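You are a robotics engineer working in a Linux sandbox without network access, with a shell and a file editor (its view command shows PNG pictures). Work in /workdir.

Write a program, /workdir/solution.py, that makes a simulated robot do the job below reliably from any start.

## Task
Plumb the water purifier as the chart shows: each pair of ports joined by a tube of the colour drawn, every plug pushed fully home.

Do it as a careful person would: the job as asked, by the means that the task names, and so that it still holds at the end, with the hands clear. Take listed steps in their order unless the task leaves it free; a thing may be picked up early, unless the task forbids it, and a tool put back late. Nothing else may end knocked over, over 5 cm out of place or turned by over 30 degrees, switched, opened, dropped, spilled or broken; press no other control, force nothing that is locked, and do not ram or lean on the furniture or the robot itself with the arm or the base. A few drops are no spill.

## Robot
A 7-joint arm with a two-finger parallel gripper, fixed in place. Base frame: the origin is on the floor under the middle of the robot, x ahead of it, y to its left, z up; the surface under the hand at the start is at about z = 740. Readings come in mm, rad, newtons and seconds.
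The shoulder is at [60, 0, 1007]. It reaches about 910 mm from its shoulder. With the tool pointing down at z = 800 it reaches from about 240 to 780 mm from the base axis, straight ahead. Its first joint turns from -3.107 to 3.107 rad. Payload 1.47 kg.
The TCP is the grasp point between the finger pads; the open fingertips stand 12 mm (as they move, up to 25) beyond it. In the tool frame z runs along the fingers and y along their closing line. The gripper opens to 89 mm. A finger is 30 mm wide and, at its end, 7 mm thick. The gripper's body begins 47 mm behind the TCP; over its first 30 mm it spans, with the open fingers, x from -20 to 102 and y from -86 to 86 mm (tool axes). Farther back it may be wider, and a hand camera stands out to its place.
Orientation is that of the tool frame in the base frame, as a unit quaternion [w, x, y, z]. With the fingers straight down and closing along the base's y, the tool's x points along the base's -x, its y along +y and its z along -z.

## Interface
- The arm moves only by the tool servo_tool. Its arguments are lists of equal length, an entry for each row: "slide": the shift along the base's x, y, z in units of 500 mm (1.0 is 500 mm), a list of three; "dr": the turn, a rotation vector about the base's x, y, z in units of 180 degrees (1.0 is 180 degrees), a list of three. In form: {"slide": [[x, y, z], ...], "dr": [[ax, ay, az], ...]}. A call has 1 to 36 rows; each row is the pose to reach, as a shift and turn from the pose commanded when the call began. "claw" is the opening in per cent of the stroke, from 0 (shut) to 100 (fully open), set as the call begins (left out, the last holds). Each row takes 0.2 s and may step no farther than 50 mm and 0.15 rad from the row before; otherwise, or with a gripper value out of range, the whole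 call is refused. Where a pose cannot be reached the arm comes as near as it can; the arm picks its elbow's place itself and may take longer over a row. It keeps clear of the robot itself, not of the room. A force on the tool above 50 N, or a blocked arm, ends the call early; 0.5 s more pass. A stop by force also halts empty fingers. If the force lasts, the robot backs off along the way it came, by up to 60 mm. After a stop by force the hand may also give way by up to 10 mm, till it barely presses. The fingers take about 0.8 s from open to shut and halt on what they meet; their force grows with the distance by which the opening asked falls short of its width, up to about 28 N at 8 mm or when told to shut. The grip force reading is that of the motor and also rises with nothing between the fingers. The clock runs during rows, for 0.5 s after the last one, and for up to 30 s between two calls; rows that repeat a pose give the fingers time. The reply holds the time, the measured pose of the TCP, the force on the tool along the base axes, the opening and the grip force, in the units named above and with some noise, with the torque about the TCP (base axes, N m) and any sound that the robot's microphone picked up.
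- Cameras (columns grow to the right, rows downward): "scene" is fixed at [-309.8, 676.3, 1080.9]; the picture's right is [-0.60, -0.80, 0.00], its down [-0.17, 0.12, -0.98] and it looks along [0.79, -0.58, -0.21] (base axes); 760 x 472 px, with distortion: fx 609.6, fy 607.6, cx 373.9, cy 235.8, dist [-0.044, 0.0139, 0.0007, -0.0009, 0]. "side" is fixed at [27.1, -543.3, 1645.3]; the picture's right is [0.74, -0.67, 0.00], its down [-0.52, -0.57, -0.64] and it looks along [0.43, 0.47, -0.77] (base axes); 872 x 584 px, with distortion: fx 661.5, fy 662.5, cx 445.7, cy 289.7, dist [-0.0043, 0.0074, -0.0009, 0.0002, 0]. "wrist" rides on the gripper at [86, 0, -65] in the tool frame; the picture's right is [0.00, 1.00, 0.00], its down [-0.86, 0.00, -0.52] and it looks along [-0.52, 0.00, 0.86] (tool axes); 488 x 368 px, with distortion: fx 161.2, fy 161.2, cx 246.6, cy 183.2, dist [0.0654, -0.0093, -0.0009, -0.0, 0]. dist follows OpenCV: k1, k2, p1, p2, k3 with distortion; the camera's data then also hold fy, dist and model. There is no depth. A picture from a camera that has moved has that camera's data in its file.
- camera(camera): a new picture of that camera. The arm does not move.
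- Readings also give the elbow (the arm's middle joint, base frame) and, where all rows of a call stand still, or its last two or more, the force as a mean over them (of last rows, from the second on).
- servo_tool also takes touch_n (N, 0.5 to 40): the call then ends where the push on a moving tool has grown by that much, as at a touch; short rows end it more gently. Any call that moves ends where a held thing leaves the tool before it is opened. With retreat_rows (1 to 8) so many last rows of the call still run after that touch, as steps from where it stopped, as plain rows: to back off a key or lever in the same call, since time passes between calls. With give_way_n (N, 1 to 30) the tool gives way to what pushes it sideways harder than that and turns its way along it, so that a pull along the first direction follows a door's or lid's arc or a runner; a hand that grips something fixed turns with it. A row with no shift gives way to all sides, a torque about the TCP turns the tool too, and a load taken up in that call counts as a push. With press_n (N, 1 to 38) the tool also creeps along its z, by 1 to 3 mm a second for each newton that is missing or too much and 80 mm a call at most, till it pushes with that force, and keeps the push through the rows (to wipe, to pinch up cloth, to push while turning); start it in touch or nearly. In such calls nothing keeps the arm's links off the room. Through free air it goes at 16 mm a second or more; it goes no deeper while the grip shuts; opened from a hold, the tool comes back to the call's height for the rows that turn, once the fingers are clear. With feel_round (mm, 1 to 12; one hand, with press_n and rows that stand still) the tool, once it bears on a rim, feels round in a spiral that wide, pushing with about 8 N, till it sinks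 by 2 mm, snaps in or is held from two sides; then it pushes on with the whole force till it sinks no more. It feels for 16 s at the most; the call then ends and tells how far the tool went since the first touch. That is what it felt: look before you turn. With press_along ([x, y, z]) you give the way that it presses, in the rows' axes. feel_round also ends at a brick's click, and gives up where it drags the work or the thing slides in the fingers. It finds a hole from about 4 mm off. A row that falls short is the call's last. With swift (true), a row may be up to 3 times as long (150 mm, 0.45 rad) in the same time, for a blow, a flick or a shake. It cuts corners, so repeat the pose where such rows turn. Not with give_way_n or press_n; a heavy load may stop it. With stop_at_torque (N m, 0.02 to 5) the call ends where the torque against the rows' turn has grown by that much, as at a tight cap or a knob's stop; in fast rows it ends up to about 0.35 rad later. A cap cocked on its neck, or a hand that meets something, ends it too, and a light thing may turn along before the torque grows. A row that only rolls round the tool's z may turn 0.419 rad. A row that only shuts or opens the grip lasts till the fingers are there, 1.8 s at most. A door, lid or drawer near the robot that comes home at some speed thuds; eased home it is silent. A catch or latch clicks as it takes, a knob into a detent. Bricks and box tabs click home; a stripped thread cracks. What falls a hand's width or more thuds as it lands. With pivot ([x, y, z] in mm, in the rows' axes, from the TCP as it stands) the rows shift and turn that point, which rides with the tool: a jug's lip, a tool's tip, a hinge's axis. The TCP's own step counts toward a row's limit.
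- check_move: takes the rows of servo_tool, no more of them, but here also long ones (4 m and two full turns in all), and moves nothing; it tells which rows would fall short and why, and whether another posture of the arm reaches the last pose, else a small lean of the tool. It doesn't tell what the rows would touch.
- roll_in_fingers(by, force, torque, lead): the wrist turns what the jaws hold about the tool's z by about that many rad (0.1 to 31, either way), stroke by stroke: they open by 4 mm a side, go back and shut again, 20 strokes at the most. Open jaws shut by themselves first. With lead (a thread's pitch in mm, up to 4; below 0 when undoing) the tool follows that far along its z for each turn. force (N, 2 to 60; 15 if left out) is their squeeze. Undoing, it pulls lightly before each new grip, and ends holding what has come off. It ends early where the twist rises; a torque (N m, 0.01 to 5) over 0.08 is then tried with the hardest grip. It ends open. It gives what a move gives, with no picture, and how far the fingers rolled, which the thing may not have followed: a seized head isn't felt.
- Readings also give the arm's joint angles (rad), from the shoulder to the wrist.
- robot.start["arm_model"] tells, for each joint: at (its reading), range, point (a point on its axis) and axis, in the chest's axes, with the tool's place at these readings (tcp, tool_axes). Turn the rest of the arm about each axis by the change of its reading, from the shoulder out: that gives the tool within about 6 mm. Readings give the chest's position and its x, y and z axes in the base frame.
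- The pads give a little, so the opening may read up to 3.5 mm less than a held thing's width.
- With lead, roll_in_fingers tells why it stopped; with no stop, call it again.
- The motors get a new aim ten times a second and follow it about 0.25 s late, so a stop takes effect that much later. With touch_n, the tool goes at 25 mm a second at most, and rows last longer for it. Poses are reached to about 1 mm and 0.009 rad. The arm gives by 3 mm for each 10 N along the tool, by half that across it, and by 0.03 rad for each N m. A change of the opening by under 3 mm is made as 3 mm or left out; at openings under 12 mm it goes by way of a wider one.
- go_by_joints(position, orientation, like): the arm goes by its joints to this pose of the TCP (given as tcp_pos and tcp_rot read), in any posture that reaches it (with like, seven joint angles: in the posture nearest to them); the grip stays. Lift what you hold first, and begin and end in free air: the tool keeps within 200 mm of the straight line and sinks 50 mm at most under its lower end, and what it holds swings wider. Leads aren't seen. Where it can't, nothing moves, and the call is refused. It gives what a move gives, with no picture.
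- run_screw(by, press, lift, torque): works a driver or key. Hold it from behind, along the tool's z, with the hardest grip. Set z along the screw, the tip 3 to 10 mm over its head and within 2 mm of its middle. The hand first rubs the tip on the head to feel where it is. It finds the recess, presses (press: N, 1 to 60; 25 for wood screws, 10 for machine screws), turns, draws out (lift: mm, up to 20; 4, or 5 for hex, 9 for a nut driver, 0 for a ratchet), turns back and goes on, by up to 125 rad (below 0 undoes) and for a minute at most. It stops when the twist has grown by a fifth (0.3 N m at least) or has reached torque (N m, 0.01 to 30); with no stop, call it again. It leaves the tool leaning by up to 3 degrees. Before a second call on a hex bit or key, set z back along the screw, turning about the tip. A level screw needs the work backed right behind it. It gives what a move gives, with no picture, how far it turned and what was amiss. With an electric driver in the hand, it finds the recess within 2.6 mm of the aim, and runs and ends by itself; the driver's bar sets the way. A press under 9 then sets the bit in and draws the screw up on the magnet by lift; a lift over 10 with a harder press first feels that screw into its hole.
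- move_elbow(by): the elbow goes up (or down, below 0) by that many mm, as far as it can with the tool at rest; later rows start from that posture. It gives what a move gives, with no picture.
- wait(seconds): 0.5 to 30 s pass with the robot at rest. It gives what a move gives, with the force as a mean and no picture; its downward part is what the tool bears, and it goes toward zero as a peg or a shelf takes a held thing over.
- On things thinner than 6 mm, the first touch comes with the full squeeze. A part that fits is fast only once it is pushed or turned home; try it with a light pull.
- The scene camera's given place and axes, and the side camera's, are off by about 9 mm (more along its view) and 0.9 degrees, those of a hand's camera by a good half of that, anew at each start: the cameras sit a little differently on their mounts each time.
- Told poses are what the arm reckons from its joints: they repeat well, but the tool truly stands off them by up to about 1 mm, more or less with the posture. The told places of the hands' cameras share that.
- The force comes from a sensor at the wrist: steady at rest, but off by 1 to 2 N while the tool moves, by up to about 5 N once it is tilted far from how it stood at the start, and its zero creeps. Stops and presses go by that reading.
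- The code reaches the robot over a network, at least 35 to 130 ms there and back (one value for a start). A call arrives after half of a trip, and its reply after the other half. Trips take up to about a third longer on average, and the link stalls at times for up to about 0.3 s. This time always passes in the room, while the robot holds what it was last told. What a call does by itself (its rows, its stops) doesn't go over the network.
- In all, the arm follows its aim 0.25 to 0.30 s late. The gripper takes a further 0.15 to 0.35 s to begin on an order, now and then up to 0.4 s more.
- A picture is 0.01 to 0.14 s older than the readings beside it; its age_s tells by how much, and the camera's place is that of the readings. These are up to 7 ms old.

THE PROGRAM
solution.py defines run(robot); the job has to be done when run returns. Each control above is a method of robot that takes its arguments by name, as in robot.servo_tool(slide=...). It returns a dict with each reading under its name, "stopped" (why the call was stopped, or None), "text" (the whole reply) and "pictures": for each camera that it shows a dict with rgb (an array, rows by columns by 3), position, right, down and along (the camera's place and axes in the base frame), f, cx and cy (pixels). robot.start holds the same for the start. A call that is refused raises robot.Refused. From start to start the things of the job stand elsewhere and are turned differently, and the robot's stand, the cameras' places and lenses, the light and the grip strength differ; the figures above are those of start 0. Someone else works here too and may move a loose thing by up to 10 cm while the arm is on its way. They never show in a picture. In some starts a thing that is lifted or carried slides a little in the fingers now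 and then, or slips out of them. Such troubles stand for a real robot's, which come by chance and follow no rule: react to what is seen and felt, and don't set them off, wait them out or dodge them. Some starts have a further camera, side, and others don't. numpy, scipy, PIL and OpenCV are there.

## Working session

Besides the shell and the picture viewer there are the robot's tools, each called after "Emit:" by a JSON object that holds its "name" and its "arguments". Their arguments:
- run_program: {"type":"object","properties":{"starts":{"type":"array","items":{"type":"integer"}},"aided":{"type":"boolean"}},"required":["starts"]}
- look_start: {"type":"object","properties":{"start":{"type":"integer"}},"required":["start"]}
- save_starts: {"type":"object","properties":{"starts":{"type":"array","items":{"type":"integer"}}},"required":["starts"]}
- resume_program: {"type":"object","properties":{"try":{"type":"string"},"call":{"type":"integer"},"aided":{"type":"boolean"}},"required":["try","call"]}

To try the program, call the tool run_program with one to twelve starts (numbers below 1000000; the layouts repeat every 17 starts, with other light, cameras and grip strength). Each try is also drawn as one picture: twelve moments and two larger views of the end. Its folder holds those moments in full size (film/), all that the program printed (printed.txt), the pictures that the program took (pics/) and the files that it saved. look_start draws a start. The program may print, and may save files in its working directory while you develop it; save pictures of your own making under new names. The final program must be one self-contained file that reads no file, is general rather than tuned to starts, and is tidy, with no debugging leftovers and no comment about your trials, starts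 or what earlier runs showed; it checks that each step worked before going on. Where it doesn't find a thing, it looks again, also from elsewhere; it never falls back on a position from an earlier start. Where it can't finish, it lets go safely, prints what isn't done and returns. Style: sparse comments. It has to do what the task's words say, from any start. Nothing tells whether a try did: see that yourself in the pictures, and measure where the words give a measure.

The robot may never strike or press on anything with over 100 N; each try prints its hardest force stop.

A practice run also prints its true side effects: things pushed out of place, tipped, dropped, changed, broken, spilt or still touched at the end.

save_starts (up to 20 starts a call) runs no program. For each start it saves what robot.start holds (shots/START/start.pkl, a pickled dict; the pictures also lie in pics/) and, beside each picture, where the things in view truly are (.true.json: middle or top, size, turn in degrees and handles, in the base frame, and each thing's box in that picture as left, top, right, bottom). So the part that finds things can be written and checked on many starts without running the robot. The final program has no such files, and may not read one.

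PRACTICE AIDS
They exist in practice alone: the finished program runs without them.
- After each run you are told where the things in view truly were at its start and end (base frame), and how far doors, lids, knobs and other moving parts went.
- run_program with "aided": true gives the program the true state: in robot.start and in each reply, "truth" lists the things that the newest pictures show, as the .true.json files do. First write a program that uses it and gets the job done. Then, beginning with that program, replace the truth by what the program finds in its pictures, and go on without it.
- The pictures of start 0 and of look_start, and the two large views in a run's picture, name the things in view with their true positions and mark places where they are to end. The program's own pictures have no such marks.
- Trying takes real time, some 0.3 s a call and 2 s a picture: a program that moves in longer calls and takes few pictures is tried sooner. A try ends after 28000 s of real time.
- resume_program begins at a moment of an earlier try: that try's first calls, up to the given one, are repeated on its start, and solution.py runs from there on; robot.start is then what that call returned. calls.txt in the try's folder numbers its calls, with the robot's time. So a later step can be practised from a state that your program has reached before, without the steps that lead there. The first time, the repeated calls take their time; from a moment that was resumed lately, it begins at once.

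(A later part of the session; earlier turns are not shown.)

```bash
cd /workdir && cat src/a_core.py src/d_room.py
```

```text
"""Plumbs the water purifier: eight tubes, each plug seated in its port and pushed home.

A pose is [x, y, z, heading, tilt]: the hand's camera lies toward `heading`, and the fingers
lean that way by `tilt`. Lengths are in mm, angles in rad.
"""
import collections
import itertools

import cv2
import numpy as np
from scipy import ndimage
from scipy.optimize import least_squares, minimize
from scipy.spatial.transform import Rotation

UP = np.array([0.0, 0.0, 1.0])
DEG = np.pi / 180
CAMERA = (88.0, 0.0, -68.0)


class Setback(Exception):
    """A step did not work; the caller looks again and retries."""


def unit(v):
    return v / np.linalg.norm(v, axis=-1, keepdims=True)


def wrap(angle):
    return (angle + np.pi) % (2 * np.pi) - np.pi


def ramp(value, low, high):
    return np.clip((value - low) / (high - low), 0, 1)


def level(angle):
    return np.stack([np.cos(angle), np.sin(angle), np.zeros_like(angle)], -1)


def bearing(v):
    return np.arctan2(v[..., 1], v[..., 0])


def span(v):
    return np.hypot(v[..., 0], v[..., 1])


def axes_of(heading, tilt):
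    h, c, s = level(heading), np.cos(tilt), np.sin(tilt)
    x, z = h * c + UP * s, h * s - UP * c
    return np.column_stack([x, np.cross(z, x), z])


def pose_with(in_tool, at, heading, tilt, near=None):
    """The pose that brings a point of the tool to `at`, unwound to the heading `near` or the wrist's middle."""
    tcp = at - axes_of(heading, tilt) @ np.asarray(in_tool, float)
    near = bearing(tcp) if near is None else near
    return np.r_[tcp, near + wrap(heading - near), tilt]


def point_of(pose, in_tool):
    return pose[:3] + np.asarray(in_tool, float) @ axes_of(*pose[3:]).T


def shifted(pose, by):
    return pose + np.r_[by, 0, 0]


def between(a, b, step=45.0, turn=0.125, about=(0, 0, 0)):
    """Poses from a (left out) to b, along which the tool's point `about` goes straight."""
    p, q = point_of(a, about), point_of(b, about)
    swing = np.linalg.norm(b[3:] - a[3:])
    way = np.linalg.norm(q - p) + swing * np.linalg.norm(about)
    count = int(max(1, np.ceil(way / step), np.ceil(swing / turn)))
    poses = []
    for u in np.arange(1, count + 1) / count:
        angles = a[3:] + (b[3:] - a[3:]) * u
        poses.append(np.r_[p + (q - p) * u - axes_of(*angles) @ np.asarray(about, float), angles])
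    return poses


class Arm:
    def __init__(self, robot):
        self.robot = robot
        self.reply = robot.start
        self.pose = np.zeros(5)
        self.pose[3] = bearing(np.array(self.reply["tcp_pos"])) - self.reply["joint angles"][6]
        self.mount, self.snaps = np.zeros(6), 0
        self.sync()

    @property
    def tcp(self):
        return np.array(self.reply["tcp_pos"], float)

    @property
    def axes(self):
        return Rotation.from_quat(np.roll(self.reply["tcp_rot"], -1)).as_matrix()

    @property
    def force(self):
        return np.array(self.reply["force"], float)

    @property
    def width(self):
        return self.reply["gripper_width"]

    def sync(self):
        """Takes the measured pose as the commanded one."""
        self.commanded = self.axes
        heading = bearing(self.commanded[:, 1]) + np.pi / 2
        heading = self.pose[3] + wrap(heading - self.pose[3])
        z = self.commanded[:, 2]
        self.pose = np.r_[self.tcp, heading, np.arctan2(z @ level(heading), -z[2])]

    def rows(self, poses):
        roll = Rotation.from_matrix(axes_of(*self.pose[3:]).T @ self.commanded).as_rotvec()
        turns = []
        for i, pose in enumerate(poses):
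            left = max(0.0, 1 - 0.02 * (i + 1) / (np.linalg.norm(roll) + 1e-9))
            turns.append(axes_of(*pose[3:]) @ Rotation.from_rotvec(roll * left).as_matrix())
        halves = [np.zeros(3)]
        for R in turns:
            short = Rotation.from_matrix(R @ self.commanded.T).as_rotvec() / np.pi
            halves.append(min(short, short - 2 * unit(short + 1e-12), key=lambda v: np.linalg.norm(v - halves[-1])))
        return turns, dict(slide=[((pose[:3] - self.pose[:3]) / 500).tolist() for pose in poses],
                           dr=[v.tolist() for v in halves[1:]])

    def follow(self, poses, **options):
        """Runs through the poses; returns why it stopped, or None."""
        poses = list(poses)
        while poses:
            poses = between(self.pose, poses[0]) + poses[1:]
            turned = [np.linalg.norm(pose[3:] - self.pose[3:]) > 2.9 for pose in poses[:36]]
            count = turned.index(True) if any(turned) else len(turned)
            part, poses = poses[:count], poses[count:]
            turns, rows = self.rows(part)
            try:
                self.reply = self.robot.servo_tool(**rows, **options)
            except self.robot.Refused as refusal:
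                raise Setback(f"a move was refused: {refusal}")
            self.snaps += "snap" in self.reply["text"]
            self.pose, self.commanded = np.array(part[-1], float), turns[-1]
            off = np.linalg.norm(self.tcp - self.pose[:3])
            twist = Rotation.from_matrix(self.axes @ self.commanded.T).magnitude()
            if self.reply["stopped"] or "press_n" in options or off > 2 or twist > 0.02:
                self.sync()
            if self.reply["stopped"]:
                return self.reply["stopped"]
        return None

    def route(self, *poses, **spacing):
        steps = []
        for a, b in zip((self.pose,) + poses, poses):
            steps += between(a, b, **spacing)
        return steps

    def move(self, *poses, **options):
        return self.follow(self.route(*poses), **options)

    def hurry(self, *poses, **options):
        steps = self.route(*poses, step=80, turn=0.25)
        return self.follow(steps + steps[-1:], swift=True, **options)

    def rest(self, rows, **options):
        return self.follow([self.pose] * rows, **options)

    def repose(self, joints):
        """Takes another posture at the same pose."""
        turn = np.roll(Rotation.from_matrix(axes_of(*self.pose[3:])).as_quat(), 1)
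        try:
            self.reply = self.robot.go_by_joints(position=self.pose[:3].tolist(), orientation=turn.tolist(),
                                                 like=joints.tolist())
        except self.robot.Refused:
            self.reply = self.robot.move_elbow(by=150)
        self.sync()

    def look(self):
        picture = self.robot.camera(camera="wrist")["pictures"]["wrist"]
        return View(picture, self.mount, self.tcp, self.axes, self.width)


class View:
    """A picture of the wrist camera; `mount` corrects the camera's told place and axes."""

    def __init__(self, picture, mount, tcp, axes, opening):
        self.rgb = np.asarray(picture["rgb"], np.float32)
        self.told_place = np.array(picture["position"], float)
        self.told_axes = np.column_stack([picture["right"], picture["down"], picture["along"]])
        self.focal = np.array([picture["f"], picture.get("fy", picture["f"])])
        self.centre = np.array([picture["cx"], picture["cy"]])
        self.dist = np.array(picture.get("dist", np.zeros(5)), float)
        self.set_mount(mount)
        self.tcp, self.tool = tcp, axes
        self.clear = self.beside_hand(tcp, axes, opening)

    def set_mount(self, mount):
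        self.place = self.told_place + self.told_axes @ mount[:3]
        self.axes = self.told_axes @ Rotation.from_rotvec(mount[3:]).as_matrix()

    def pixels(self, q):
        depth = np.maximum(q[..., 2], 1e-3)
        x, y = q[..., 0] / depth, q[..., 1] / depth
        r = np.minimum(x * x + y * y, 6)
        k1, k2, p1, p2, k3 = self.dist
        gain = 1 + r * (k1 + r * (k2 + r * k3))
        x, y = np.clip(x, -3, 3), np.clip(y, -3, 3)
        return self.centre + self.focal * np.stack([x * gain + 2 * p1 * x * y + p2 * (r + 2 * x * x),
                                                    y * gain + 2 * p2 * x * y + p1 * (r + 2 * y * y)], -1)

    def project(self, points):
        return self.pixels((points - self.place) @ self.axes)

    def beside_hand(self, tcp, axes, opening):
        """1 where the picture is not taken up by the hand itself."""
        clear = np.ones(self.rgb.shape[:2], np.uint8)
        w, back = opening / 2, 13 * (opening / 89) ** 2
        boxes = [((-20, 32), (-56, 56), (-50, -44))]
        for side in (-1, 1):
            boxes.append(((-17, 17), (side * (w - 1.5), side * (w + 10)), (-24 - back, 28 - back)))
            boxes.append(((-17, 17), (side * (w - 1.5), side * (w + 19)), (-32 - back, 12 - back)))
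            boxes.append(((-10, 12), (side * w, side * (w + 54)), (-50, -24 - back)))
        for box in boxes:
            self.blank(clear, tcp + np.array(list(itertools.product(*box))) @ axes.T)
        return clear.astype(np.float32)

    def blank(self, image, corners):
        cv2.fillConvexPoly(image, cv2.convexHull(self.project(corners).astype(np.int32)), 0)

    def sample(self, image, points):
        uv = self.project(points).astype(np.float32)
        flat = uv.reshape(-1, 2)
        padded = np.resize(flat, (-(-len(flat) // 1000), 1000, 2))
        values = cv2.remap(image, padded, None, cv2.INTER_LINEAR, borderMode=cv2.BORDER_CONSTANT)
        return values.reshape((-1,) + image.shape[2:])[:len(flat)].reshape(uv.shape[:-1] + image.shape[2:])


class Grid:
    """A level raster of the base frame: rows run along x, columns along y."""

    def __init__(self, centre, half_x, half_y, pitch):
        self.origin = np.array([centre[0] - half_x, centre[1] - half_y])
        self.pitch, self.z = pitch, centre[2]
        self.shape = (int(2 * half_x / pitch) + 1, int(2 * half_y / pitch) + 1)
        self.points = self.at(np.moveaxis(np.indices(self.shape), 0, -1))

    def at(self, cells):
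        xy = self.origin + np.asarray(cells) * self.pitch
        return np.concatenate([xy, np.full(xy.shape[:-1] + (1,), self.z)], -1)

    def read(self, image, points, outside=0.0):
        cells = (points[..., :2] - self.origin) / self.pitch
        return ndimage.map_coordinates(image, np.moveaxis(cells, -1, 0), order=1, cval=outside)


def hand_points(opening):
    """Points all over the hand and the wrist, in the tool's frame."""
    def fill(*ranges):
        return list(itertools.product(*(np.linspace(*r) for r in ranges)))

    w, back = opening / 2, 13 * (opening / 89) ** 2
    half = (fill((-15, 15, 6), (w, w + 7, 3), (12 - back, 25 - back, 3))
            + fill((-15, 15, 3), (w, w + 14, 2), (-23 - back, 10 - back, 4))
            + [(x, w + 20 + 28 * u, -25 - 20 * u) for x in (-10, 10) for u in np.linspace(0, 1, 5)])
    body = (fill((-20, 32, 4), (-53, 53, 7), (-47, -70, 2)) + fill((-60, 34, 5), (-45, 45, 5), (-85, -157, 4))
            + [(x, y, z) for y in (-15, 15) for x, z in ((98, -71), (110, -92), (89, -104), (77, -85), (55, -95))]
            + [(50 * np.cos(a), 50 * np.sin(a), z) for a in np.arange(10) * 36 * DEG for z in (-185, -220, -255, -290)])
    return np.vstack([half, np.array(half) * [1, -1, 1], body])


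class Room:
    """What stands on the table, as upright prisms: the distance to each one's outline, and its top."""

    def __init__(self, plate):
        self.table = plate[2] - POST_HEIGHT
        self.grid = Grid(np.r_[550, plate[1], self.table], 450, 800, 2.0)
        self.bare = np.zeros(self.grid.shape, bool)
        self.chart, self.arches, self.margin = [], [], None

    def set_ports(self, ports):
        self.ports = ports
        places = np.array(list(ports.values()))
        self.centre = places.mean(0)
        ahead = unit(ports["TASTE OUT"] + ports["TASTE IN"] - ports["SEDIMENT IN"] - ports["SEDIMENT OUT"])
        self.ahead, self.left = ahead, np.cross(UP, ahead)
        x, y = (self.grid.points - self.centre) @ ahead, (self.grid.points - self.centre) @ self.left
        at = dict(zip(ports, (places - self.centre) @ np.array([ahead, self.left]).T))

        def around(names, near, far, wide):
            (x0, y0), (x1, y1) = np.min([at[n] for n in names], 0), np.max([at[n] for n in names], 0)
            return (x > x0 - near) & (x < x1 + far) & (y > y0 - wide) & (y < y1 + wide)

        self.plate = around(ports, 34, 30, 31)
        parts = around(PORT_ROWS[1] + PORT_ROWS[2], 28, 32, 0) | around(("PUMP IN", "PUMP OUT"), -12, -12, 25)
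        parts |= around(("RESTRICTOR OUT", "RESTRICTOR IN"), 0, 0, 10)
        for name in ports:
            parts |= around([name], 25, -8, 17) | (span(self.grid.points - ports[name]) < 11)
        self.board = [self.prism(self.plate, 9), self.prism(parts, POST_HEIGHT - 1)]
        self.cartridges = np.array([ports[name] + beside * ahead - UP * down for name in PORT_ROWS[1] + PORT_ROWS[2]
                                    for beside in (-30, 30) for down in (0, 50)])
        self.behind = x > max(p[0] for p in at.values()) + 45

    def prism(self, outline, height):
        distance = cv2.distanceTransform((~outline).astype(np.uint8), cv2.DIST_L2, 5)
        return distance * self.grid.pitch, self.table + height

    def strokes(self, lines, radius):
        image = np.zeros(self.grid.shape, np.uint8)
        cells = [np.rint((line[:, :2] - self.grid.origin) / self.grid.pitch)[:, ::-1].astype(np.int32) for line in lines]
        distance, _ = self.prism(cv2.polylines(image, cells, False, 1) > 0, 0)
        return np.maximum(distance - radius, 0)

    def take_in(self, view):
        """Notes the bare table in a view. What hides the table behind the purifier is the leaning chart."""
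        self.bare |= view.sample(view.maps[TABLE_MAP], self.grid.points) > 0.5
        disc = cv2.getStructuringElement(cv2.MORPH_ELLIPSE, (25, 25))
        table = cv2.morphologyEx(cv2.medianBlur(self.bare.astype(np.uint8), 5), cv2.MORPH_CLOSE, disc) > 0
        self.margin, _ = self.prism(~table | self.plate, 0)
        chart = self.behind & ~table
        depth = ndimage.maximum_filter1d(np.cumsum(chart, 0) * self.grid.pitch, 41, axis=1)
        self.chart = [self.prism(chart & (depth > 0.6 * (top - 55)), top) for top in (50, 100, 155, 210, 265)]

    def set_arches(self, links):
        lines = [np.array([self.ports[name] for name in link[1:]]) for link in links]
        self.arches = [(self.strokes(lines, 8), self.centre[2] + 108)] if lines else []

    def clutter(self, tubes):
        if not tubes:
            return []
        sleeves = [np.array([p - 6 * s, p + 6 * s]) for tube in tubes for p, s in zip(tube.plugs, tube.stems)]
        return [(self.strokes([tube.line for tube in tubes], TUBE_RADIUS), self.table + 10),
                (self.strokes(sleeves, SLEEVE_RADIUS), self.table + 15)]

    def cells(self, points):
        cells = np.rint((points[..., :2] - self.grid.origin) / self.grid.pitch).astype(int)
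        return tuple(np.moveaxis(np.clip(cells, 0, np.array(self.grid.shape) - 1), -1, 0))

    def gap_of(self, points, prisms):
        cells, z = self.cells(points), points[..., 2]
        return min((np.hypot(distance[cells], np.maximum(z - top, 0)).min() for distance, top in prisms), default=999.0)

    def gap(self, poses, hand, prisms=None):
        """The least distance between the hand at these poses and the prisms; by default the fixed things."""
        points = np.array([point_of(pose, hand) for pose in poses])
        return self.gap_of(points, self.board + self.chart if prisms is None else prisms)


class Posture:
    """Foresees the joints: along a path the servo takes the least joint motion."""

    def __init__(self, start):
        model, chest = start["arm_model"], np.array(start["chest axes"], float)
        self.zero, self.limits = np.array(model["at"]), np.array(model["range"])
        self.points = np.array(model["point"]) @ chest + start["chest position"]
        self.axes = unit(np.array(model["axis"]) @ chest)
        self.tcp = np.array(model["tcp"]) @ chest + start["chest position"]
        self.tool = (np.array(model["tool_axes"]) @ chest).T
        self.skews = np.cross(np.eye(3), self.axes[:, None])
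        wrist = (self.points[5] - self.tcp) @ self.tool
        self.shoulder, self.wrist_offset, self.hand_length = self.points[1], span(wrist), -wrist[2]

    def stretch(self, pose):
        """From the shoulder to the wrist's centre, which lies a little beside the tool's axis."""
        z = axes_of(*pose[3:])[:, 2]
        arm = pose[:3] - self.hand_length * z - self.shoulder
        return arm - self.wrist_offset * unit(arm - (arm @ z) * z + 1e-6)

    def tucked(self, pose, limit=612):
        """The pose, drawn in toward the shoulder as far as the arm's reach asks."""
        arm = self.stretch(pose)
        excess = max(0, span(arm) - np.sqrt(max(limit ** 2 - arm[2] ** 2, 0)))
        return shifted(pose, -excess * level(bearing(arm)))

    def through(self, corners, **spacing):
        """A path from the first corner (left out) through the others, bowed inward where it is too far."""
        path = []
        for a, b in zip(corners, corners[1:]):
            if np.abs(a - b).max() > 1e-6:
                limit = max(612, np.linalg.norm(self.stretch(a)), np.linalg.norm(self.stretch(b)))
                knots = [a] + [self.tucked(pose, limit) for pose in between(a, b, **spacing)]
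                path += sum((between(p, q, **spacing) for p, q in zip(knots, knots[1:])), [])
        return path

    def chain(self, joints):
        angles = (joints - self.zero)[:, None, None]
        turns = np.eye(3) + np.sin(angles) * self.skews + (1 - np.cos(angles)) * self.skews @ self.skews
        R, t, points, axes = np.eye(3), np.zeros(3), np.empty((7, 3)), np.empty((7, 3))
        for i in range(7):
            points[i], axes[i] = R @ self.points[i] + t, R @ self.axes[i]
            R = R @ turns[i]
            t = points[i] - R @ self.points[i]
        return R @ self.tcp + t, R @ self.tool, points, axes

    def solve(self, joints, pose, rounds, upright=False):
        wanted = axes_of(*pose[3:])
        for _ in range(rounds):
            tcp, R, points, axes = self.chain(joints)
            E = wanted @ R.T
            error = np.r_[(pose[:3] - tcp) / 300, (E[2, 1] - E[1, 2]) / 2, (E[0, 2] - E[2, 0]) / 2, (E[1, 0] - E[0, 1]) / 2]
            if np.linalg.norm(error) < 0.002:
                break
            J = np.vstack([np.cross(axes, tcp - points).T / 300, axes.T])
            J[:, 2] *= not upright
            step = J.T @ np.linalg.solve(J @ J.T + 1e-4 * np.eye(6), error)
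            joints = joints + step * min(1, 0.5 / (np.abs(step).max() + 1e-9))
        return joints, np.linalg.norm(error), points

    def upright(self, pose):
        """The joints for a pose with the elbow on top, or None."""
        guess = np.array([bearing(pose), 0, 0, 1.9, 0, 1.2, bearing(pose) - pose[3]])
        joints, error, _ = self.solve(guess, pose, 14, upright=True)
        return joints if error < 0.003 and self.slack(joints) > 0 else None

    def ease(self, pose):
        joints = self.upright(pose)
        return -1.0 if joints is None else self.slack(joints)

    def slack(self, joints, points=None):
        points = self.chain(joints)[2] if points is None else points
        reach = np.linalg.norm(points[5] - points[1])
        return min(np.min(joints - self.limits[:, 0]) - 0.08, np.min(self.limits[:, 1] - joints) - 0.08,
                   (638 - reach) / 100)

    def along(self, joints, poses, room):
        """The least room that the joints have along a path; below 0 it cannot be followed."""
        least = 1.0
        for pose in poses:
            before = joints
            joints, error, points = self.solve(joints, pose, 8)
            forearm = points[5] + np.linspace(0, 1, 4)[:, None] * (points[3] - points[5])
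            least = min(least, self.slack(joints, points), 1 - np.abs(joints - before).max(), 1 - error / 0.01,
                        (room.gap_of(forearm, room.board + room.chart) - 65) / 30, (forearm[:, 2].min() - room.table - 70) / 30)
            if least < 0:
                break
        return least
```

```bash
cd /workdir && cat src/c_tubes.py src/b_ports.py
```

```text
COLOURS = ("red", "white", "blue", "black")
STEM, SLEEVE, TUBE = 15.0, 26.0, 208.0
SLEEVE_RADIUS, TUBE_RADIUS = 7.0, 3.2


class Palette:
    """Tells the tubes' colours from the table's, whatever the exposure and the light."""

    def __init__(self, views, ports):
        places = np.array(list(ports.values()))
        rings = (places[:, None] + 7.2 * level(np.arange(12) * 30 * DEG)).reshape(-1, 3)
        around = Grid(places.mean(0) - UP * POST_HEIGHT, 110, 360, 10).points
        around = around[np.abs(around[..., 1] - places[:, 1].mean()) > 250]
        whites, tables = [], []
        for view in views:
            ring, table = (view.sample(view.rgb, p)[view.sample(view.clear, p) > 0.9] for p in (rings, around))
            if len(ring) > 40 and len(table) > 100:
                white = np.median(ring, 0)
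                whites.append(white / white[1])
                tables.append(np.median(table, 0) / white)
        self.white, self.table = np.median(whites, 0), np.median(tables, 0)

    def maps(self, view, blur):
        """How much each pixel is like each tube colour, a plug's grey stem and the bare table."""
        def bareness(rgb):
            tint = np.log((rgb + 0.02) / (self.table + 0.02))
            return ramp(np.hypot(tint[..., 0] - tint[..., 1], tint[..., 2] - tint[..., 1]), 0.17, 0.07)

        rgb = cv2.GaussianBlur(view.rgb, (0, 0), 0.5) / (200 * self.white).astype(np.float32)
        bare = (bareness(rgb) > 0.3) & (view.clear > 0)
        if bare.sum() > 2000:
            rgb = rgb * (self.table / np.median(rgb[bare], 0))
        table = bareness(rgb) * view.clear
        light = rgb[..., 1] / self.table[1]
        weight = table * np.minimum(light, 1) ** 4
        light = (cv2.blur(weight * light, (27, 27)) + 0.01) / (cv2.blur(weight, (27, 27)) + 0.01)
        r, g, b = np.moveaxis(rgb / light[..., None], -1, 0)
        red_of_table, _, blue_of_table = self.table / self.table[1]
        red = ramp((r - red_of_table * g) / (r + 0.1), 0.1, 0.5)
        blue = ramp((b - r) / (b + 0.1), 0.06, 0.5)
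        grey = ramp((b + 0.01) / (g + 0.01), blue_of_table + 0.06, 0.97) * ramp(red + blue, 0.5, 0.1)
        white = grey * ramp(g, 0.4, 0.75)
        black = ramp(np.maximum(r, b), 0.68, 0.36) * (0.7 + 0.3 * grey) * ramp(red + blue, 0.8, 0.3)
        stem = grey * ramp(g, 0.25, 0.42)
        return [cv2.GaussianBlur((m * view.clear).astype(np.float32), (0, 0), blur)
                for m in (red, white, blue, black, stem, table)]


STEM_MAP, TABLE_MAP = 4, 5
# Stations along a plug, from the sleeve's middle toward the tip: place, offset, map, weight.
PLUG_PATTERN = np.array(
    [(u, v, 0, 1 / 25) for u in (-11, -6, 0, 6, 11) for v in (-5.5, -3, 0, 3, 5.5)]
    + [(u, v, 0, -0.5 / 10) for u in (-10, -5, 0, 5, 10) for v in (-9.5, 9.5)]
    + [(u, v, 0, -0.5 / 12) for u in (-19, -15.5, 15.5) for v in (-6.5, 6.5)] * 2
    + [(u, v, 0, 0.25 / 6) for u in (-17, -23, -29) for v in (-1.2, 1.2)]
    + [(u, v, 0, -0.25 / 6) for u in (-24, -29, -34) for v in (-6.5, 6.5)]
    + [(u, v, 1, 0.35 / 8) for u in (16, 19, 22, 25.5) for v in (-1.5, 1.5)]
    + [(u, v, 1, -0.2 / 6) for u in (18, 22, 26) for v in (-6, 6)]
    + [(u, v, 1, -0.15 / 4) for u in (31, 35) for v in (-1.5, 1.5)])


def across(view, points, tangents):
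    return unit(np.cross(tangents, points - view.place) + 1e-9)


def plug_match(view, colour, centres, stems):
    """How well plugs with these sleeve middles and stem directions match the view; 1.6 at best."""
    u, v, kind, weight = PLUG_PATTERN.T
    slant = np.abs((unit(centres - view.place) * stems).sum(-1, keepdims=True))
    rim = np.interp(u, (-13, 13, 28), (-1, 1, 0.45)) * np.sqrt(np.maximum(SLEEVE_RADIUS ** 2 - v * v, 0))
    along = u + rim * np.minimum(slant / np.sqrt(1.001 - slant ** 2), 1.5)
    points = (centres[..., None, :] + along[..., None] * stems[..., None, :]
              + v[:, None] * across(view, centres, stems)[..., None, :])
    values = view.sample(np.dstack([view.maps[colour], view.maps[STEM_MAP]]), points)
    return np.where(kind > 0, values[..., 1], values[..., 0]) @ weight


def tube_match(view, colour, points):
    """How much of a ridge of the colour the view shows at each point of these curves."""
    side = across(view, points, np.gradient(points, axis=-2))
    left, middle, right = (view.sample(view.maps[colour], points + v * side) for v in (-7, 0, 7))
    return middle - 0.3 * (left + right) - 0.4 * np.minimum(left, right)


def best_of(score, guess, spread, rounds=7, count=160):
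    """Cross-entropy search: narrows a cloud of guesses onto the best score."""
    random = np.random.default_rng(0)
    best, cloud = np.array(guess, float), guess + spread * random.normal(size=(count, len(guess)))
    for _ in range(rounds):
        cloud[0] = best
        values = score(cloud)
        elite = cloud[np.argsort(-values)[:count // 8]]
        best, top = elite[0], values.max()
        mix = random.normal(size=(count, len(elite))) / np.sqrt(len(elite))
        cloud = (best + elite.mean(0)) / 2 + 1.15 * mix @ (elite - elite.mean(0))
        cloud += 0.02 * spread * random.normal(size=cloud.shape)
    return best, top


def plug_candidates(view, grid, colour, least=0.6):
    """Places and headings at which a plug may lie on the grid's level."""
    maps = view.sample(np.dstack([view.maps[colour], view.maps[STEM_MAP]]), grid.points)
    reach = int(40 / grid.pitch) + 1
    u, v, kind, weight = PLUG_PATTERN.T
    cells = np.argwhere(cv2.blur(maps[..., 0], (5, 5)) > 0.4)
    padded = np.pad(maps, ((reach, reach), (reach, reach), (0, 0)))
    score, heading = np.zeros(grid.shape), np.zeros(grid.shape)
    for angle in np.arange(36) * 10 * DEG:
        steps = (u[:, None] * level(angle) + v[:, None] * level(angle + np.pi / 2)) / grid.pitch
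        i, j = (np.rint(steps[:, k]).astype(int) + cells[:, k:k + 1] + reach for k in (0, 1))
        value = padded[i, j, kind.astype(int)] @ weight
        better = value > score[tuple(cells.T)]
        score[tuple(cells[better].T)], heading[tuple(cells[better].T)] = value[better], angle
    peaks = np.argwhere((score == ndimage.maximum_filter(score, 7)) & (score > least))
    peaks = peaks[np.argsort(-score[tuple(peaks.T)])[:10]]
    return [(grid.at(cell), heading[tuple(cell)]) for cell in peaks]


def bent(centre, headings, pitches):
    """Tubes that leave a plug at `centre`; the angles give the way of each of 21 pieces and the far plug."""
    ways = level(headings) * np.cos(pitches)[..., None] + UP * np.sin(pitches)[..., None]
    lengths = np.r_[SLEEVE / 2, np.full(20, TUBE / 20), SLEEVE / 2]
    points = centre[..., None, :] + np.cumsum(ways * lengths[:, None], -2)
    return points[..., :-1, :], points[..., -1, :], ways


def bends(knots):
    """Spreads angles given at evenly spaced knots over the pieces of a tube."""
    at = np.r_[0, (np.arange(20) + 0.5) / 20, 1] * (knots.shape[-1] - 1)
    return knots @ np.maximum(0, 1 - np.abs(at - np.arange(knots.shape[-1])[:, None]))


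class Tube:
    def __init__(self, colour, curve, plugs, stems, clarity, score):
        self.colour, self.curve, self.plugs, self.stems = colour, curve, plugs, stems
        self.clarity, self.score = clarity, score
        self.covered = self.covering = 0.0
        knots = np.vstack([plugs[0] + 28 * stems[0], curve, plugs[1] + 28 * stems[1]])
        length = np.r_[0, np.cumsum(span(np.diff(knots, axis=0)))]
        self.line = np.stack([np.interp(np.linspace(0, length[-1], 146), length, k) for k in knots.T], -1)


def trace(view, colour, centre, heading):
    """Follows a lying tube from a plug to its other end."""
    def shape(x):
        headings = bends(heading + np.pi + np.cumsum(x[:, 2:], 1))
        near = centre + np.c_[x[:, :2], np.zeros(len(x))]
        curve, far, ways = bent(near, headings, 0 * headings)
        return curve - 2 * UP, np.stack([near, far], 1), np.stack([-ways[:, 0], ways[:, -1]], 1)

    def score(x):
        curve, plugs, stems = shape(x)
        stiffness = 0.05 * (np.diff(x[:, 3:]) ** 2).sum(1) + 0.03 * (x[:, 3:] ** 2).sum(1)
        return 2 * tube_match(view, colour, curve).mean(1) + plug_match(view, colour, plugs, stems).sum(1) / 2 - stiffness

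    x, value = best_of(score, np.zeros(7), np.array([1, 1, 0.12, 0.2, 0.2, 0.2, 0.2]), rounds=9, count=320)
    curve, plugs, stems = (part[0] for part in shape(x[None]))
    return Tube(colour, curve, plugs, stems, plug_match(view, colour, plugs, stems), value)


def lying_tubes(view, grid, colours, whole=True):
    """The tubes that lie on the table, whole or with one end, the clearest first."""
    found = [trace(view, colour, *place) for colour in colours for place in plug_candidates(view, grid, colour)]
    tubes = []
    for tube in sorted(found, key=lambda t: -t.score):
        own = view.sample(view.clear, tube.curve) > 0.9
        for other in tubes:
            own &= span(tube.curve[:, None] - other.line[None]).min(1) > 6
        shown = view.sample(view.clear, tube.plugs + 10 * tube.stems) > 0.9
        if not whole:
            own[8:], shown[1] = False, False
        side = across(view, tube.curve, np.gradient(tube.curve, axis=0))
        on_table = np.max([view.sample(view.maps[TABLE_MAP], tube.curve + v * side) for v in (-14, 14)], 0)
        shares_plug = any(span(tube.plugs[:, None] - other.plugs[None]).min() < 9 for other in tubes)
        if (own.sum() >= 7 + whole and not shares_plug and shown.any() and tube.clarity[shown].min() > 0.45
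                and tube.clarity.max() > 0.8 and on_table[own].mean() > 0.5
                and np.percentile(tube_match(view, tube.colour, tube.curve)[own], 25) > 0.2):
            tubes.append(tube)
    for tube, other in itertools.permutations(tubes, 2):
        apart = span(tube.line[:, None] - other.line[None]).min(1)
        if apart.min() < 3:
            mine, theirs = (view.sample(view.maps[t.colour], tube.line[apart < 3]).mean() for t in (tube, other))
            below = 0.4 if tube.colour == other.colour else float(theirs + 0.15 * (tube.colour != 3) > mine)
            tube.covered += below
            other.covering += below
    return tubes


def lying_plug(view, colour, centre, stem):
    """Refines a lying plug's place from close by."""
    def shape(x):
        return centre + np.c_[x[:, :2], np.zeros(len(x))], level(bearing(stem) + x[:, 2])

    def score(x):
        centres, stems = shape(x)
        return plug_match(view, colour, centres, stems) - 0.001 * (x[:, :2] ** 2).sum(1) - x[:, 2] ** 2

    x, clarity = best_of(score, np.zeros(3), np.array([3, 3, 0.1]))
    return *(part[0] for part in shape(x[None])), clarity


def held_plug(view, centre, stem):
    """Where the sleeve's middle shows between the fingers; both arguments and the result are in the tool's frame."""
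    def tones(along, beside):
        points = centre + along[..., None] * stem + beside[..., None] * np.array([0, 1, 0])
        return np.log(view.sample(view.rgb, view.tcp + (points + 5 * np.cross([0, 1, 0], stem)) @ view.tool.T) + 12)

    middles, (along, beside) = np.arange(-3, 3.1, 0.2), np.mgrid[-10:12:2.0, 1:18:0.5]
    middle = min(middles, key=lambda y: np.abs(tones(along, y + beside) - tones(along, y - beside)).mean())
    along, shifts = np.arange(-36, 36.1, 0.5), np.arange(-18, 18.1, 0.5)
    slopes = ndimage.gaussian_filter1d(tones(along, middle + np.array([[-5.3], [-4.5], [4.5], [5.3]])), 1.2, 1, order=1)
    edges = np.interp(shifts + np.arange(-13, 14)[:, None], along, np.linalg.norm(slopes, axis=-1).mean(0))
    score = np.sqrt(edges[0] * edges[-1]) + 0.3 * (edges[0] + edges[-1]) - edges[3:-3].mean(0) - 1e-4 * shifts ** 2
    return centre + shifts[np.argmax(score)] * stem + [0, middle, 0]


def swung(points, about, angles):
    """Turns each row of points about the upright through `about`."""
    shape = (-1,) + (1,) * (points.ndim - 2)
    turn = np.exp(1j * angles).reshape(shape) * ((points - about)[..., 0] + 1j * (points - about)[..., 1])
    return np.stack([about[0] + turn.real, about[1] + turn.imag, points[..., 2]], -1)


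def standing_tube(views, colour, port, misses=()):
    """The free plug of a tube that rises from a port; it droops, or curls if it has been bent, to any side."""
    droop = 90 * DEG - 110 * DEG * (1 - np.linspace(1, 0, 6) ** 1.8)
    curl = 90 * DEG - 175 * DEG * (1 - np.linspace(1, 0, 6) ** 1.2) - droop

    def shape(x):
        headings = x[:, :1] + bends(np.c_[np.zeros(len(x)), x[:, 2:4]])
        pitches = bends(droop + x[:, 1:2] * curl) + bends(np.c_[np.zeros(len(x)), x[:, 4:]])
        curve, far, ways = bent(np.tile(port + UP * SLEEVE / 2, (len(x), 1)), headings, pitches)
        return curve, far, ways[:, -1]

    def score(x):
        curve, far, stem = shape(x)
        prior = (x[:, 2:] ** 2) @ [0.5, 0.3, 1, 1, 0.5] + (x[:, 6] - x[:, 5]) ** 2
        prior += 0.2 * np.abs(x[:, 1]) + 3 * (x[:, 1] - np.clip(x[:, 1], 0, 1.1)) ** 2
        prior += sum(0.4 * (np.linalg.norm(far - miss, axis=1) < 30) for miss in misses)
        return np.mean([2 * tube_match(view, colour, curve[:, 3:]).mean(1) + plug_match(view, colour, far, stem)
                        for view in views], 0) - prior

    sides, curls = np.arange(0, 360, 1.5) * DEG, np.arange(-0.15, 1.3, 0.15)
    scan = np.array([score(np.c_[sides, np.tile([c, 0, 0, 0, 0, 0], (len(sides), 1))]) for c in curls])
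    peaks = np.argwhere(scan == ndimage.maximum_filter(scan, (5, 15), mode=("nearest", "wrap")))
    peaks = {tuple(peak) for peak in peaks[np.argsort(-scan[tuple(peaks.T)])[:5]]} | {(i, np.argmax(scan[i])) for i in (1, 4, 7)}
    spread = np.array([0.08, 0.1, 0.15, 0.25, 0.1, 0.1, 0.12])
    x, value = max((best_of(score, np.r_[sides[j], curls[i], np.zeros(5)], spread, rounds=10, count=320) for i, j in peaks),
                   key=lambda fit: fit[1])
    curve, far, stem = (part[0] for part in shape(x[None]))
    return far, stem, value


def dip_at(offset):
    """How steeply a free plug points down at this offset from the port that holds its tube."""
    return (19.3 + 0.8 * (181 - span(offset)) + 0.4 * (72.5 - offset[..., 2])) * DEG


def hanging_plug(views, colour, port, centre, stem):
    """Triangulates a free plug, which may swing round the port between views; gives it as last seen."""
    out = level(bearing(centre - port))
    side = np.cross(UP, out)
    frame = np.array([stem, side, np.cross(stem, side)])

    def shape(x):
        centres = centre + x[:, :3] @ frame
        dip = (dip_at(centres - port) + x[:, 4])[:, None]
        return centres, unit(out * np.cos(dip) - UP * np.sin(dip) + (stem @ side + x[:, 3:4]) * side)

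    def score(x):
        centres, stems = shape(x)
        total = -(x[:, :5] ** 2) @ [1e-4, 2e-5, 1e-4, 0.5, np.interp(span(centre - port), (173, 179), (0.8, 8))]
        for k, view in enumerate(views):
            drift = x[:, 5 + k] if k < len(views) - 1 else np.zeros(len(x))
            at, way = swung(centres, port, drift), swung(stems, np.zeros(3), drift)
            neck = at[:, None] - np.arange(20, 50, 7)[:, None] * way[:, None]
            total += plug_match(view, colour, at, way) + 0.4 * tube_match(view, colour, neck).mean(1) - 2 * drift ** 2
        return total / len(views)

    spread = np.r_[7, 9, 7, 0.08, 0.08, np.full(len(views) - 1, 0.04)]
    x, _ = best_of(score, 0 * spread, spread, rounds=8, count=600)
    x, clarity = best_of(score, x, spread / 4, rounds=8, count=300)
    return *(part[0] for part in shape(x[None])), clarity


PORT_ROWS = (("SUPPLY", "PUMP IN", "PUMP OUT", "FAUCET"),
             ("SEDIMENT IN", "CARBON OUT", "MEMBRANE IN", "TASTE OUT"),
             ("SEDIMENT OUT", "CARBON IN", "MEMBRANE OUT", "TASTE IN"),
             ("DRAIN", "RESTRICTOR OUT", "WASTE", "RESTRICTOR IN"))
PORTS = sum(PORT_ROWS, ())
# Where these ports stand on the purifier's plate: ahead of its middle + 1j * to the left of it.
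PORT_PATTERN = np.array([-118 + 190j, -52 + 190j, 52 + 190j, 118 + 190j,
                         -105 + 122j, -35 + 122j, 35 + 122j, 105 + 122j,
                         -105 - 122j, -35 - 122j, 35 - 122j, 105 - 122j,
                         -105 - 195j, -22 - 195j, 35 - 168j, 112 - 195j])
POST_HEIGHT = 67.0
TABLE_ABOUT = 740.0


def find_holes(view, centre, half_x, half_y):
    """Port holes at the height of `centre`: dark spots within an evenly light ring."""
    grid = Grid(centre, half_x, half_y, 0.8)
    shade = view.sample(view.rgb, grid.points).min(-1)
    seen = ndimage.minimum_filter(view.sample(view.clear, grid.points), 21) > 0.9
    offsets = np.moveaxis(np.indices((23, 23)) - 11, 0, -1) * grid.pitch
    radius, sector = span(offsets), ((bearing(offsets) + np.pi) / (np.pi / 4)).astype(int) % 8

    def mean_over(mask):
        return cv2.filter2D(shade, -1, (mask / mask.sum()).astype(np.float32))

    ring = np.array([mean_over((radius > 6) & (radius < 8.5) & (sector == k)) for k in range(8)])
    score = (ring.min(0) - mean_over(radius < 3) - 0.5 * np.ptp(ring, axis=0)) / (ring.mean(0) + 20) * seen
    holes = []
    for i, j in np.argwhere((score == ndimage.maximum_filter(score, 25)) & (score > 0.25)):
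        patch = Grid(grid.at([i, j]), 8, 8, 0.4)
        tone = view.sample(view.rgb, patch.points).min(-1)
        spot = grid.at([i, j])
        for _ in range(3):
            weight = np.clip(0.85 * ring[:, i, j].mean() - tone, 0, None) * (span(patch.points - spot) < 6)
            spot = np.tensordot(weight, patch.points, 2) / max(weight.sum(), 1e-6)
        holes.append(spot)
    return np.array(holes).reshape(-1, 3)


def hole_beside(view, port, sideways):
    """Where a port's hole shows in a view from the side, and how clearly."""
    steps = np.arange(-4, 4.1, 0.25)
    spots = (port + steps[:, None, None] * sideways + steps[:, None] * UP).reshape(-1, 3)
    round_ = level(np.arange(12) * 30 * DEG)
    core, ring = (view.sample(view.rgb, spots[:, None] + radius * round_).min(-1) for radius in (2, 7.2))
    score = (ring.mean(1) - core.mean(1) - 0.5 * ring.std(1)) / (ring.mean(1) + 20)
    best = score > score.max() - 0.02
    return spots[best].mean(0), score.max()


def places_of(plate):
    """The ports of a plate at (x, y, height of the ports, turn)."""
    xy = plate[0] + 1j * plate[1] + np.exp(1j * plate[3]) * PORT_PATTERN
    return np.c_[xy.real, xy.imag, np.full(len(xy), plate[2])]


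def match_plate(holes):
    """The plate whose ports fall on most of these holes, and on how many."""
    best = (0, None)
    for turn, hole in itertools.product(np.arange(-45, 46, 1.5) * DEG, holes):
        places = places_of([0, 0, hole[2], turn])
        shifts = hole - places
        apart = span(shifts[:, None, None] + places[:, None] - holes).min(-1)
        count = ramp(apart, 24, 6).sum(1)
        if count.max() > best[0]:
            best = (count.max(), np.r_[shifts[np.argmax(count), :2], hole[2], turn])
    return best


def slid_plate(plate, holes, weights):
    """The plate, moved no farther than the holes call for; `weights` tell how surely each port is open."""
    def cost(x):
        places = places_of(x)
        return span(places - places_of(plate)).mean() / 60 - weights @ ramp(span(places[:, None] - holes).min(1), 7, 2)

    best = min([plate] + [np.r_[(hole - offset)[:2], plate[2], turn] for turn in plate[3] + np.arange(-20, 21) * DEG
                          for offset in places_of([0, 0, 0, turn])[weights > 0.5] for hole in holes], key=cost)
    if cost(best) > cost(plate) - 0.2:
        return plate
    apart = span(places_of(best)[:, None] - holes)
    near = apart.min(1) < 6
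    return least_squares(lambda x: np.r_[(places_of(x)[near] - holes[apart.argmin(1)[near]]).ravel(),
                                         40 * (x[3] - plate[3])], best).x


def adjust(views, plate, mount):
    """Fits the camera's mount and the plate's place to the holes seen in all views."""
    for reach in (22, 8, 4):
        seen, places = [], places_of(plate)
        for view in views:
            view.set_mount(mount)
            holes = find_holes(view, plate[:3], *(np.ptp(places, axis=0)[:2] / 2 + 50))
            if len(holes):
                apart = span(holes[:, None] - places[None])
                near = apart.min(0) < reach
                seen.append((view, np.flatnonzero(near), view.project(holes[apart.argmin(0)[near]])))

        def misses(x):
            parts = [x[:6] / [25, 25, 35, 0.05, 0.05, 0.05]]
            for view, which, pixels in seen:
                view.set_mount(x[:6])
                parts.append((view.project(places_of(x[6:])[which]) - pixels).ravel())
            return np.concatenate(parts)

        fit = least_squares(misses, np.r_[mount, plate], loss="soft_l1", f_scale=0.3,
                            x_scale=[1, 1, 1, 0.005, 0.005, 0.005, 1, 1, 1, 0.005])
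        mount, plate = fit.x[:6], fit.x[6:]
    for view in views:
        view.set_mount(mount)
    if len(fit.fun) < 100 or np.median(np.abs(fit.fun)) > 0.6:
        raise Setback("the ports were not seen clearly")
    return plate, mount


def survey(arm, aside):
    """Finds the plate by its ports and calibrates the wrist camera on them."""
    holes, views = np.zeros((0, 3)), []
    for x, y in ((490, 30), (400, 30), (490, 220), (490, -180), (600, 30)):
        spot = np.array([x, y + aside, TABLE_ABOUT + POST_HEIGHT])
        arm.hurry(pose_with(CAMERA, spot + UP * 310, 0.0, 24 * DEG), claw=0)
        views.append(arm.look())
        holes = np.vstack([holes, find_holes(views[-1], spot, 330, 480)])
        count, plate = match_plate(holes)
        if count > 10.5:
            break
    else:
        raise Setback("the purifier's ports were not found")
    for side, middle in zip((1, -1), places_of(plate).reshape(2, 8, 3).mean(1)):
        for beside, above, heading, tilt in ((-70, 185, 80, 38), (0, 200, 0, 10), (-50, 125, -80, -20), (150, 225, -90, 12)):
            arm.hurry(pose_with(CAMERA, middle + [0, side * beside + aside, above], side * heading * DEG, tilt * DEG))
            views.append(arm.look())
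    plate, arm.mount = adjust(views, plate, arm.mount)
    return plate, views


def find_ports(arm):
    for aside in (0, 30):
        try:
            return survey(arm, aside)
        except Setback as setback:
            print("looking again:", setback)
    return survey(arm, -30)
```

```bash
cd /workdir && cat dev/ev.sh dev/lg.sh dev/build.sh dev/fake.py dev/lib.py dev/wrap.py dev/dbg.py; dev/ev.sh 035_start108 | head -120
```

```text
#!/bin/bash
awk '{if ($1+0>0) n=$1+0} /^(PLUMB|SECOND|AGAIN|STEER|LAYOUT|PRINT|FAULT )/{print n, $0}' /workdir/runs/$1/log.txt | sed -e "s/'//g; s/ cpu [0-9]*//; s/PRINT retrying:/!/; s/, /,/g; s/stopped in row//" | cut -c1-${W:-100}
#!/bin/bash
# compact log view: lg.sh run from to
grep -v "in_reach" /workdir/runs/$1/log.txt | awk -v a=${2:-0} -v b=${3:-9999} '{if ($1+0>0) n=$1+0; if (n>=a && n<=b) print}' | sed -e "s/ servo / /; s/{'claw': \([0-9]*\)[.0-9]*}/c\1/; s/, /,/g; s/the force on the tool changed by as much as was asked.*/touch/; s/the tool went since the first touch/went/; s/'//g" | cut -c1-${W:-200}
#!/bin/bash
# usage: dev/build.sh LIMIT  (dev build)   |  dev/build.sh final
cd /workdir
if [ "$1" = final ]; then cat src/*.py > solution.py; else (cat src/*.py dev/dbg.py; echo "LIMIT=${1:-8}"; cat ${2:-dev/wrap.py}) > solution.py; fi
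python -m py_compile solution.py && echo built
# offline stand-in for the robot: kinematics only, to exercise the planner
exec(open('/workdir/dev/lib.py').read())
import time
def offline_job(r):
    L=views_of(r); s=int(r.split('start')[1])%17; start=pickle.load(open(f'/workdir/shots/{s}/start.pkl','rb'))
    class R:
        Refused=KeyError
        def check_move(s,**k): return dict(text='ok')
    R.start=start
    j=Job.__new__(Job); j.robot=R(); j.arm=Arm(j.robot); j.posture=Posture(start)
    S=[l for l in L if l['tag']=='survey']
    if os.path.exists(r+'/ports.pkl'): ports,mount=pickle.load(open(r+'/ports.pkl','rb'))[:2]
    V=[view_of(l,mount) for l in S]; j.ports=ports; j.arm.mount=mount
    P=np.array([ports[n] for n in PORTS]); plate=least_squares(lambda x:(places_of(x)-P).ravel(),np.r_[P.mean(0),0]).x; j.room=Room(plate); j.set_plate(plate); j.palette=Palette(V,ports); j.inspected=False
    for v in V: v.maps=j.palette.maps(v,0.3); j.room.take_in(v)
    j.height=j.room.centre[2]+165; j.todo=list(LINKS); j.misses=[]; j.bad_headings=[]; j.tries=collections.Counter(); j.begun=[]; j.plugged={}; j.home=set()
    return j,L,V
def put(j,pose):
    j.arm.pose=np.array(pose); j.arm.commanded=axes_of(*pose[3:]); j.arm.reply=dict(j.arm.reply); j.arm.reply['joint angles']=j.posture.upright(pose)
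import glob,pickle,os,sys
for f in sorted(glob.glob('/workdir/src/*.py')): exec(compile(open(f).read(),f,'exec'))
def views_of(run):
    out=[]
    with open(run+'/views.pkl','rb') as f:
        while True:
            try: out.append(pickle.load(f))
            except EOFError: return out
def save(path,im): cv2.imwrite(path,np.clip(im,0,255).astype(np.uint8)[:,:,::-1])
def tile(ims,cols):
    h=max(i.shape[0] for i in ims); w=max(i.shape[1] for i in ims); o=np.zeros((-(-len(ims)//cols)*h,cols*w,3),np.float32)
    for k,i in enumerate(ims): o[k//cols*h:k//cols*h+i.shape[0],k%cols*w:k%cols*w+i.shape[1]]=i
    return o
np.set_printoptions(suppress=True,precision=2,linewidth=200)
def view_of(r,mount=np.zeros(6)): return View(r['pic'],mount,np.array(r['tcp']),Rotation.from_quat(np.roll(r['rot'],-1)).as_matrix(),r['w'])
def draw(v,tubes,k=1.6,rows=250):
    im=cv2.resize(v.rgb[:rows],None,fx=k,fy=k,interpolation=cv2.INTER_CUBIC); P=lambda p:((v.project(p)+.5)*k*8-4).astype(np.int32)
    for t in tubes:
        cv2.polylines(im,[P(t.curve)],False,(0,255,0),1,cv2.LINE_8,3)
        for c,s in zip(t.plugs,t.stems): cv2.polylines(im,[P(np.array([c-13*s,c+28*s]))],False,(255,0,255),1,cv2.LINE_8,3)
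        cv2.putText(im,'%s %.1f'%(COLOURS[t.colour][:3],t.score),tuple(P(t.curve[7])//8),0,.45,(0,0,0))
    return im

def run(robot):
    import traceback
    global print
    robot = Spy(robot)
    def print(*a):
        log('PRINT', *a); builtins.print(*a)
    t0 = time.process_time()
    try:
        job = Job(robot)
        pickle.dump((job.ports, job.arm.mount), open('ports.pkl', 'wb'))
        def logged(name, tell):
            f = getattr(job, name)
            def g(*a):
                log(tell(*a), 'cpu', round(time.process_time() - t0)); return f(*a)
            setattr(job, name, g)
        logged('first_plug', lambda p: f'PLUMB {p.link} cost {p.cost:.0f} at {np.round(p.centre)} grip {p.grip[3]/DEG:.0f} heading {p.heading/DEG:.0f}')
        logged('second_plug', lambda l: f'SECOND {l}')
        logged('push_again', lambda n: f'AGAIN {n}')
        logged('steer', lambda n, b: f'STEER {n} {b/DEG:.0f}')
        logged('lay_out', lambda t, o: f'LAYOUT {COLOURS[t.colour]} {np.round(t.plugs[:, :2]).tolist()}')
        logged('choose', lambda T: 'CHOOSE ' + ' '.join(f'{COLOURS[t.colour]}({t.covered:.1f})' for t in T))
        steps = job.steps
        job.steps = lambda: [] if len(job.home) >= 2 * LIMIT or robot.last['t'] > 1500 else steps()
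        job.work()
    except Exception:
        print(traceback.format_exc())
    log('END cpu', round(time.process_time() - t0), 't', robot.last['t'])
import builtins, pickle, time
def log(*a):
    with open('log.txt','a') as f: builtins.print(*a,file=f)
STD=['t','tcp_pos','tcp_rot','force','mean force','wrist_torque','gripper_width','finger_force','joint angles','elbow',"joints allow a turn about the tool's z of",'chest position','chest axes','stops so far']
class Spy:
    def __init__(s, robot):
        s.r=robot; s.start=robot.start; s.Refused=robot.Refused; s.n=0; s.last=robot.start; s.pics=[]
        import sys; s.sys=sys
    def where(s):
        f=s.sys._getframe(2); names=[]
        while f and f.f_code.co_name!='run':
            if f.f_code.co_name not in ('follow','move','hurry','rest','look','<lambda>','call','<listcomp>'): names.append(f.f_code.co_name)
            f=f.f_back
        return names[0] if names else ''
    def __getattr__(s, name):
        def call(**kw):
            s.n+=1; w=s.where()
            try: o=getattr(s.r,name)(**kw)
            except s.Refused as e:
                log(s.n,w,name,'REFUSED',e); raise
            if name=='camera':
                d=dict(o['pictures'][kw['camera']]); d['rgb']=np.array(d['rgb'],np.uint8)
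                rec=dict(n=s.n,tag=w,pic=d,tcp=s.last['tcp_pos'],rot=s.last['tcp_rot'],w=s.last['gripper_width'],truth=o.get('truth'),t=s.last['t'])
                with open('views.pkl','ab') as f: pickle.dump(rec,f)
                log(s.n,w,'pic')
            elif name=='check_move': log(s.n,w,'check',o['text'][:300].replace('\n',' | '))
            else:
                s.last=o
                log(s.n,w,name[:5],len(kw.get('slide',[])),{k:v for k,v in kw.items() if k not in('slide','dr','press_along','swift','position','orientation','like')} or '','t',o['t'],np.round(o['tcp_pos'],1).tolist(),'F',o['force'],'w',o['gripper_width'],'q',np.round(o['joint angles'],2).tolist(),*[l[:110] for l in o['text'].split('\n') if l.split(':')[0] not in STD])
            return o
        return call

def _traced(f):
    def g(*a, **k):
        o = f(*a, **k); log('   ', f.__name__, *[np.round(x, 2).tolist() for x in (o if isinstance(o, tuple) else [o])]); return o
    return g
for _n in ('standing_tube', 'hanging_plug', 'held_plug', 'hole_beside', 'lying_plug'): globals()[_n] = _traced(globals()[_n])

def _told(name):
    f = getattr(Job, name)
    def g(*a, **k):
        o = f(*a, **k); log('   ', name, None if o is None else np.round(o[0] if isinstance(o, tuple) else o, 1)); return o
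    setattr(Job, name, g)
for _n in ('tap', 'feel_for_mouth'): _told(_n)  # Job.tap
25 PLUMB (black,DRAIN,RESTRICTOR OUT) cost 0 at [ 596. -235.  747.] grip 21 heading 88
65 SECOND (black,DRAIN,RESTRICTOR OUT)
134 PLUMB (black,WASTE,RESTRICTOR IN) cost 1 at [ 585. -183.  747.] grip 9 heading 88
192 SECOND (black,WASTE,RESTRICTOR IN)
244 PLUMB (white,SEDIMENT OUT,CARBON IN) cost 4 at [647. -89. 747.] grip 14 heading 88
279 SECOND (white,SEDIMENT OUT,CARBON IN)
308 LAYOUT blue [[351.0,-92.0],[585.0,-90.0]]
308 ! a tube cannot be reached
319 LAYOUT blue [[352.0,-92.0],[585.0,-90.0]]
319 ! a tube cannot be reached
332 PLUMB (white,CARBON OUT,PUMP IN) cost 0 at [550. 459. 747.] grip -1 heading -92
339 ! a move ended early:  8: the held thing left the tool; the commanded pose is now the measured o
349 LAYOUT blue [[583.0,-90.0],[349.0,-92.0]]
353 ! the fingers met something on the way down
365 PLUMB (white,MEMBRANE IN,PUMP OUT) cost 0 at [596. 528. 747.] grip 5 heading -92
387 SECOND (white,MEMBRANE IN,PUMP OUT)
416 PLUMB (blue,TASTE OUT,FAUCET) cost 2 at [523. 575. 747.] grip -16 heading -92
456 SECOND (blue,TASTE OUT,FAUCET)
485 PLUMB (white,CARBON OUT,PUMP IN) cost 1 at [561. 445. 747.] grip -6 heading -92
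492 ! a move ended early:  4: the held thing left the tool; the commanded pose is now the measured o
503 PLUMB (red,SEDIMENT IN,SUPPLY) cost 46 at [323. 428. 747.] grip 196 heading -92
525 SECOND (red,SEDIMENT IN,SUPPLY)
568 PLUMB (white,CARBON OUT,PUMP IN) cost 0 at [573. 441. 747.] grip -8 heading -92
582 SECOND (white,CARBON OUT,PUMP IN)
612 LAYOUT blue [[585.0,-90.0],[351.0,-92.0]]
612 ! a tube cannot be reached
622 LAYOUT blue [[585.0,-90.0],[351.0,-92.0]]
622 ! a tube cannot be reached
633 LAYOUT blue [[585.0,-90.0],[351.0,-92.0]]
633 ! a tube cannot be reached
648 LAYOUT blue [[351.0,-92.0],[585.0,-90.0]]
648 ! a tube cannot be reached
662 LAYOUT blue [[352.0,-92.0],[585.0,-90.0]]
662 ! a tube cannot be reached
676 LAYOUT blue [[352.0,-92.0],[586.0,-90.0]]
676 ! a tube cannot be reached
693 LAYOUT blue [[700.0,255.0],[497.0,368.0]]
695 ! the tube is no longer where it lay
708 LAYOUT blue [[618.0,316.0],[740.0,137.0]]
708 ! a tube cannot be reached
715 PRINT not done: the blue tube from MEMBRANE OUT to TASTE IN
```

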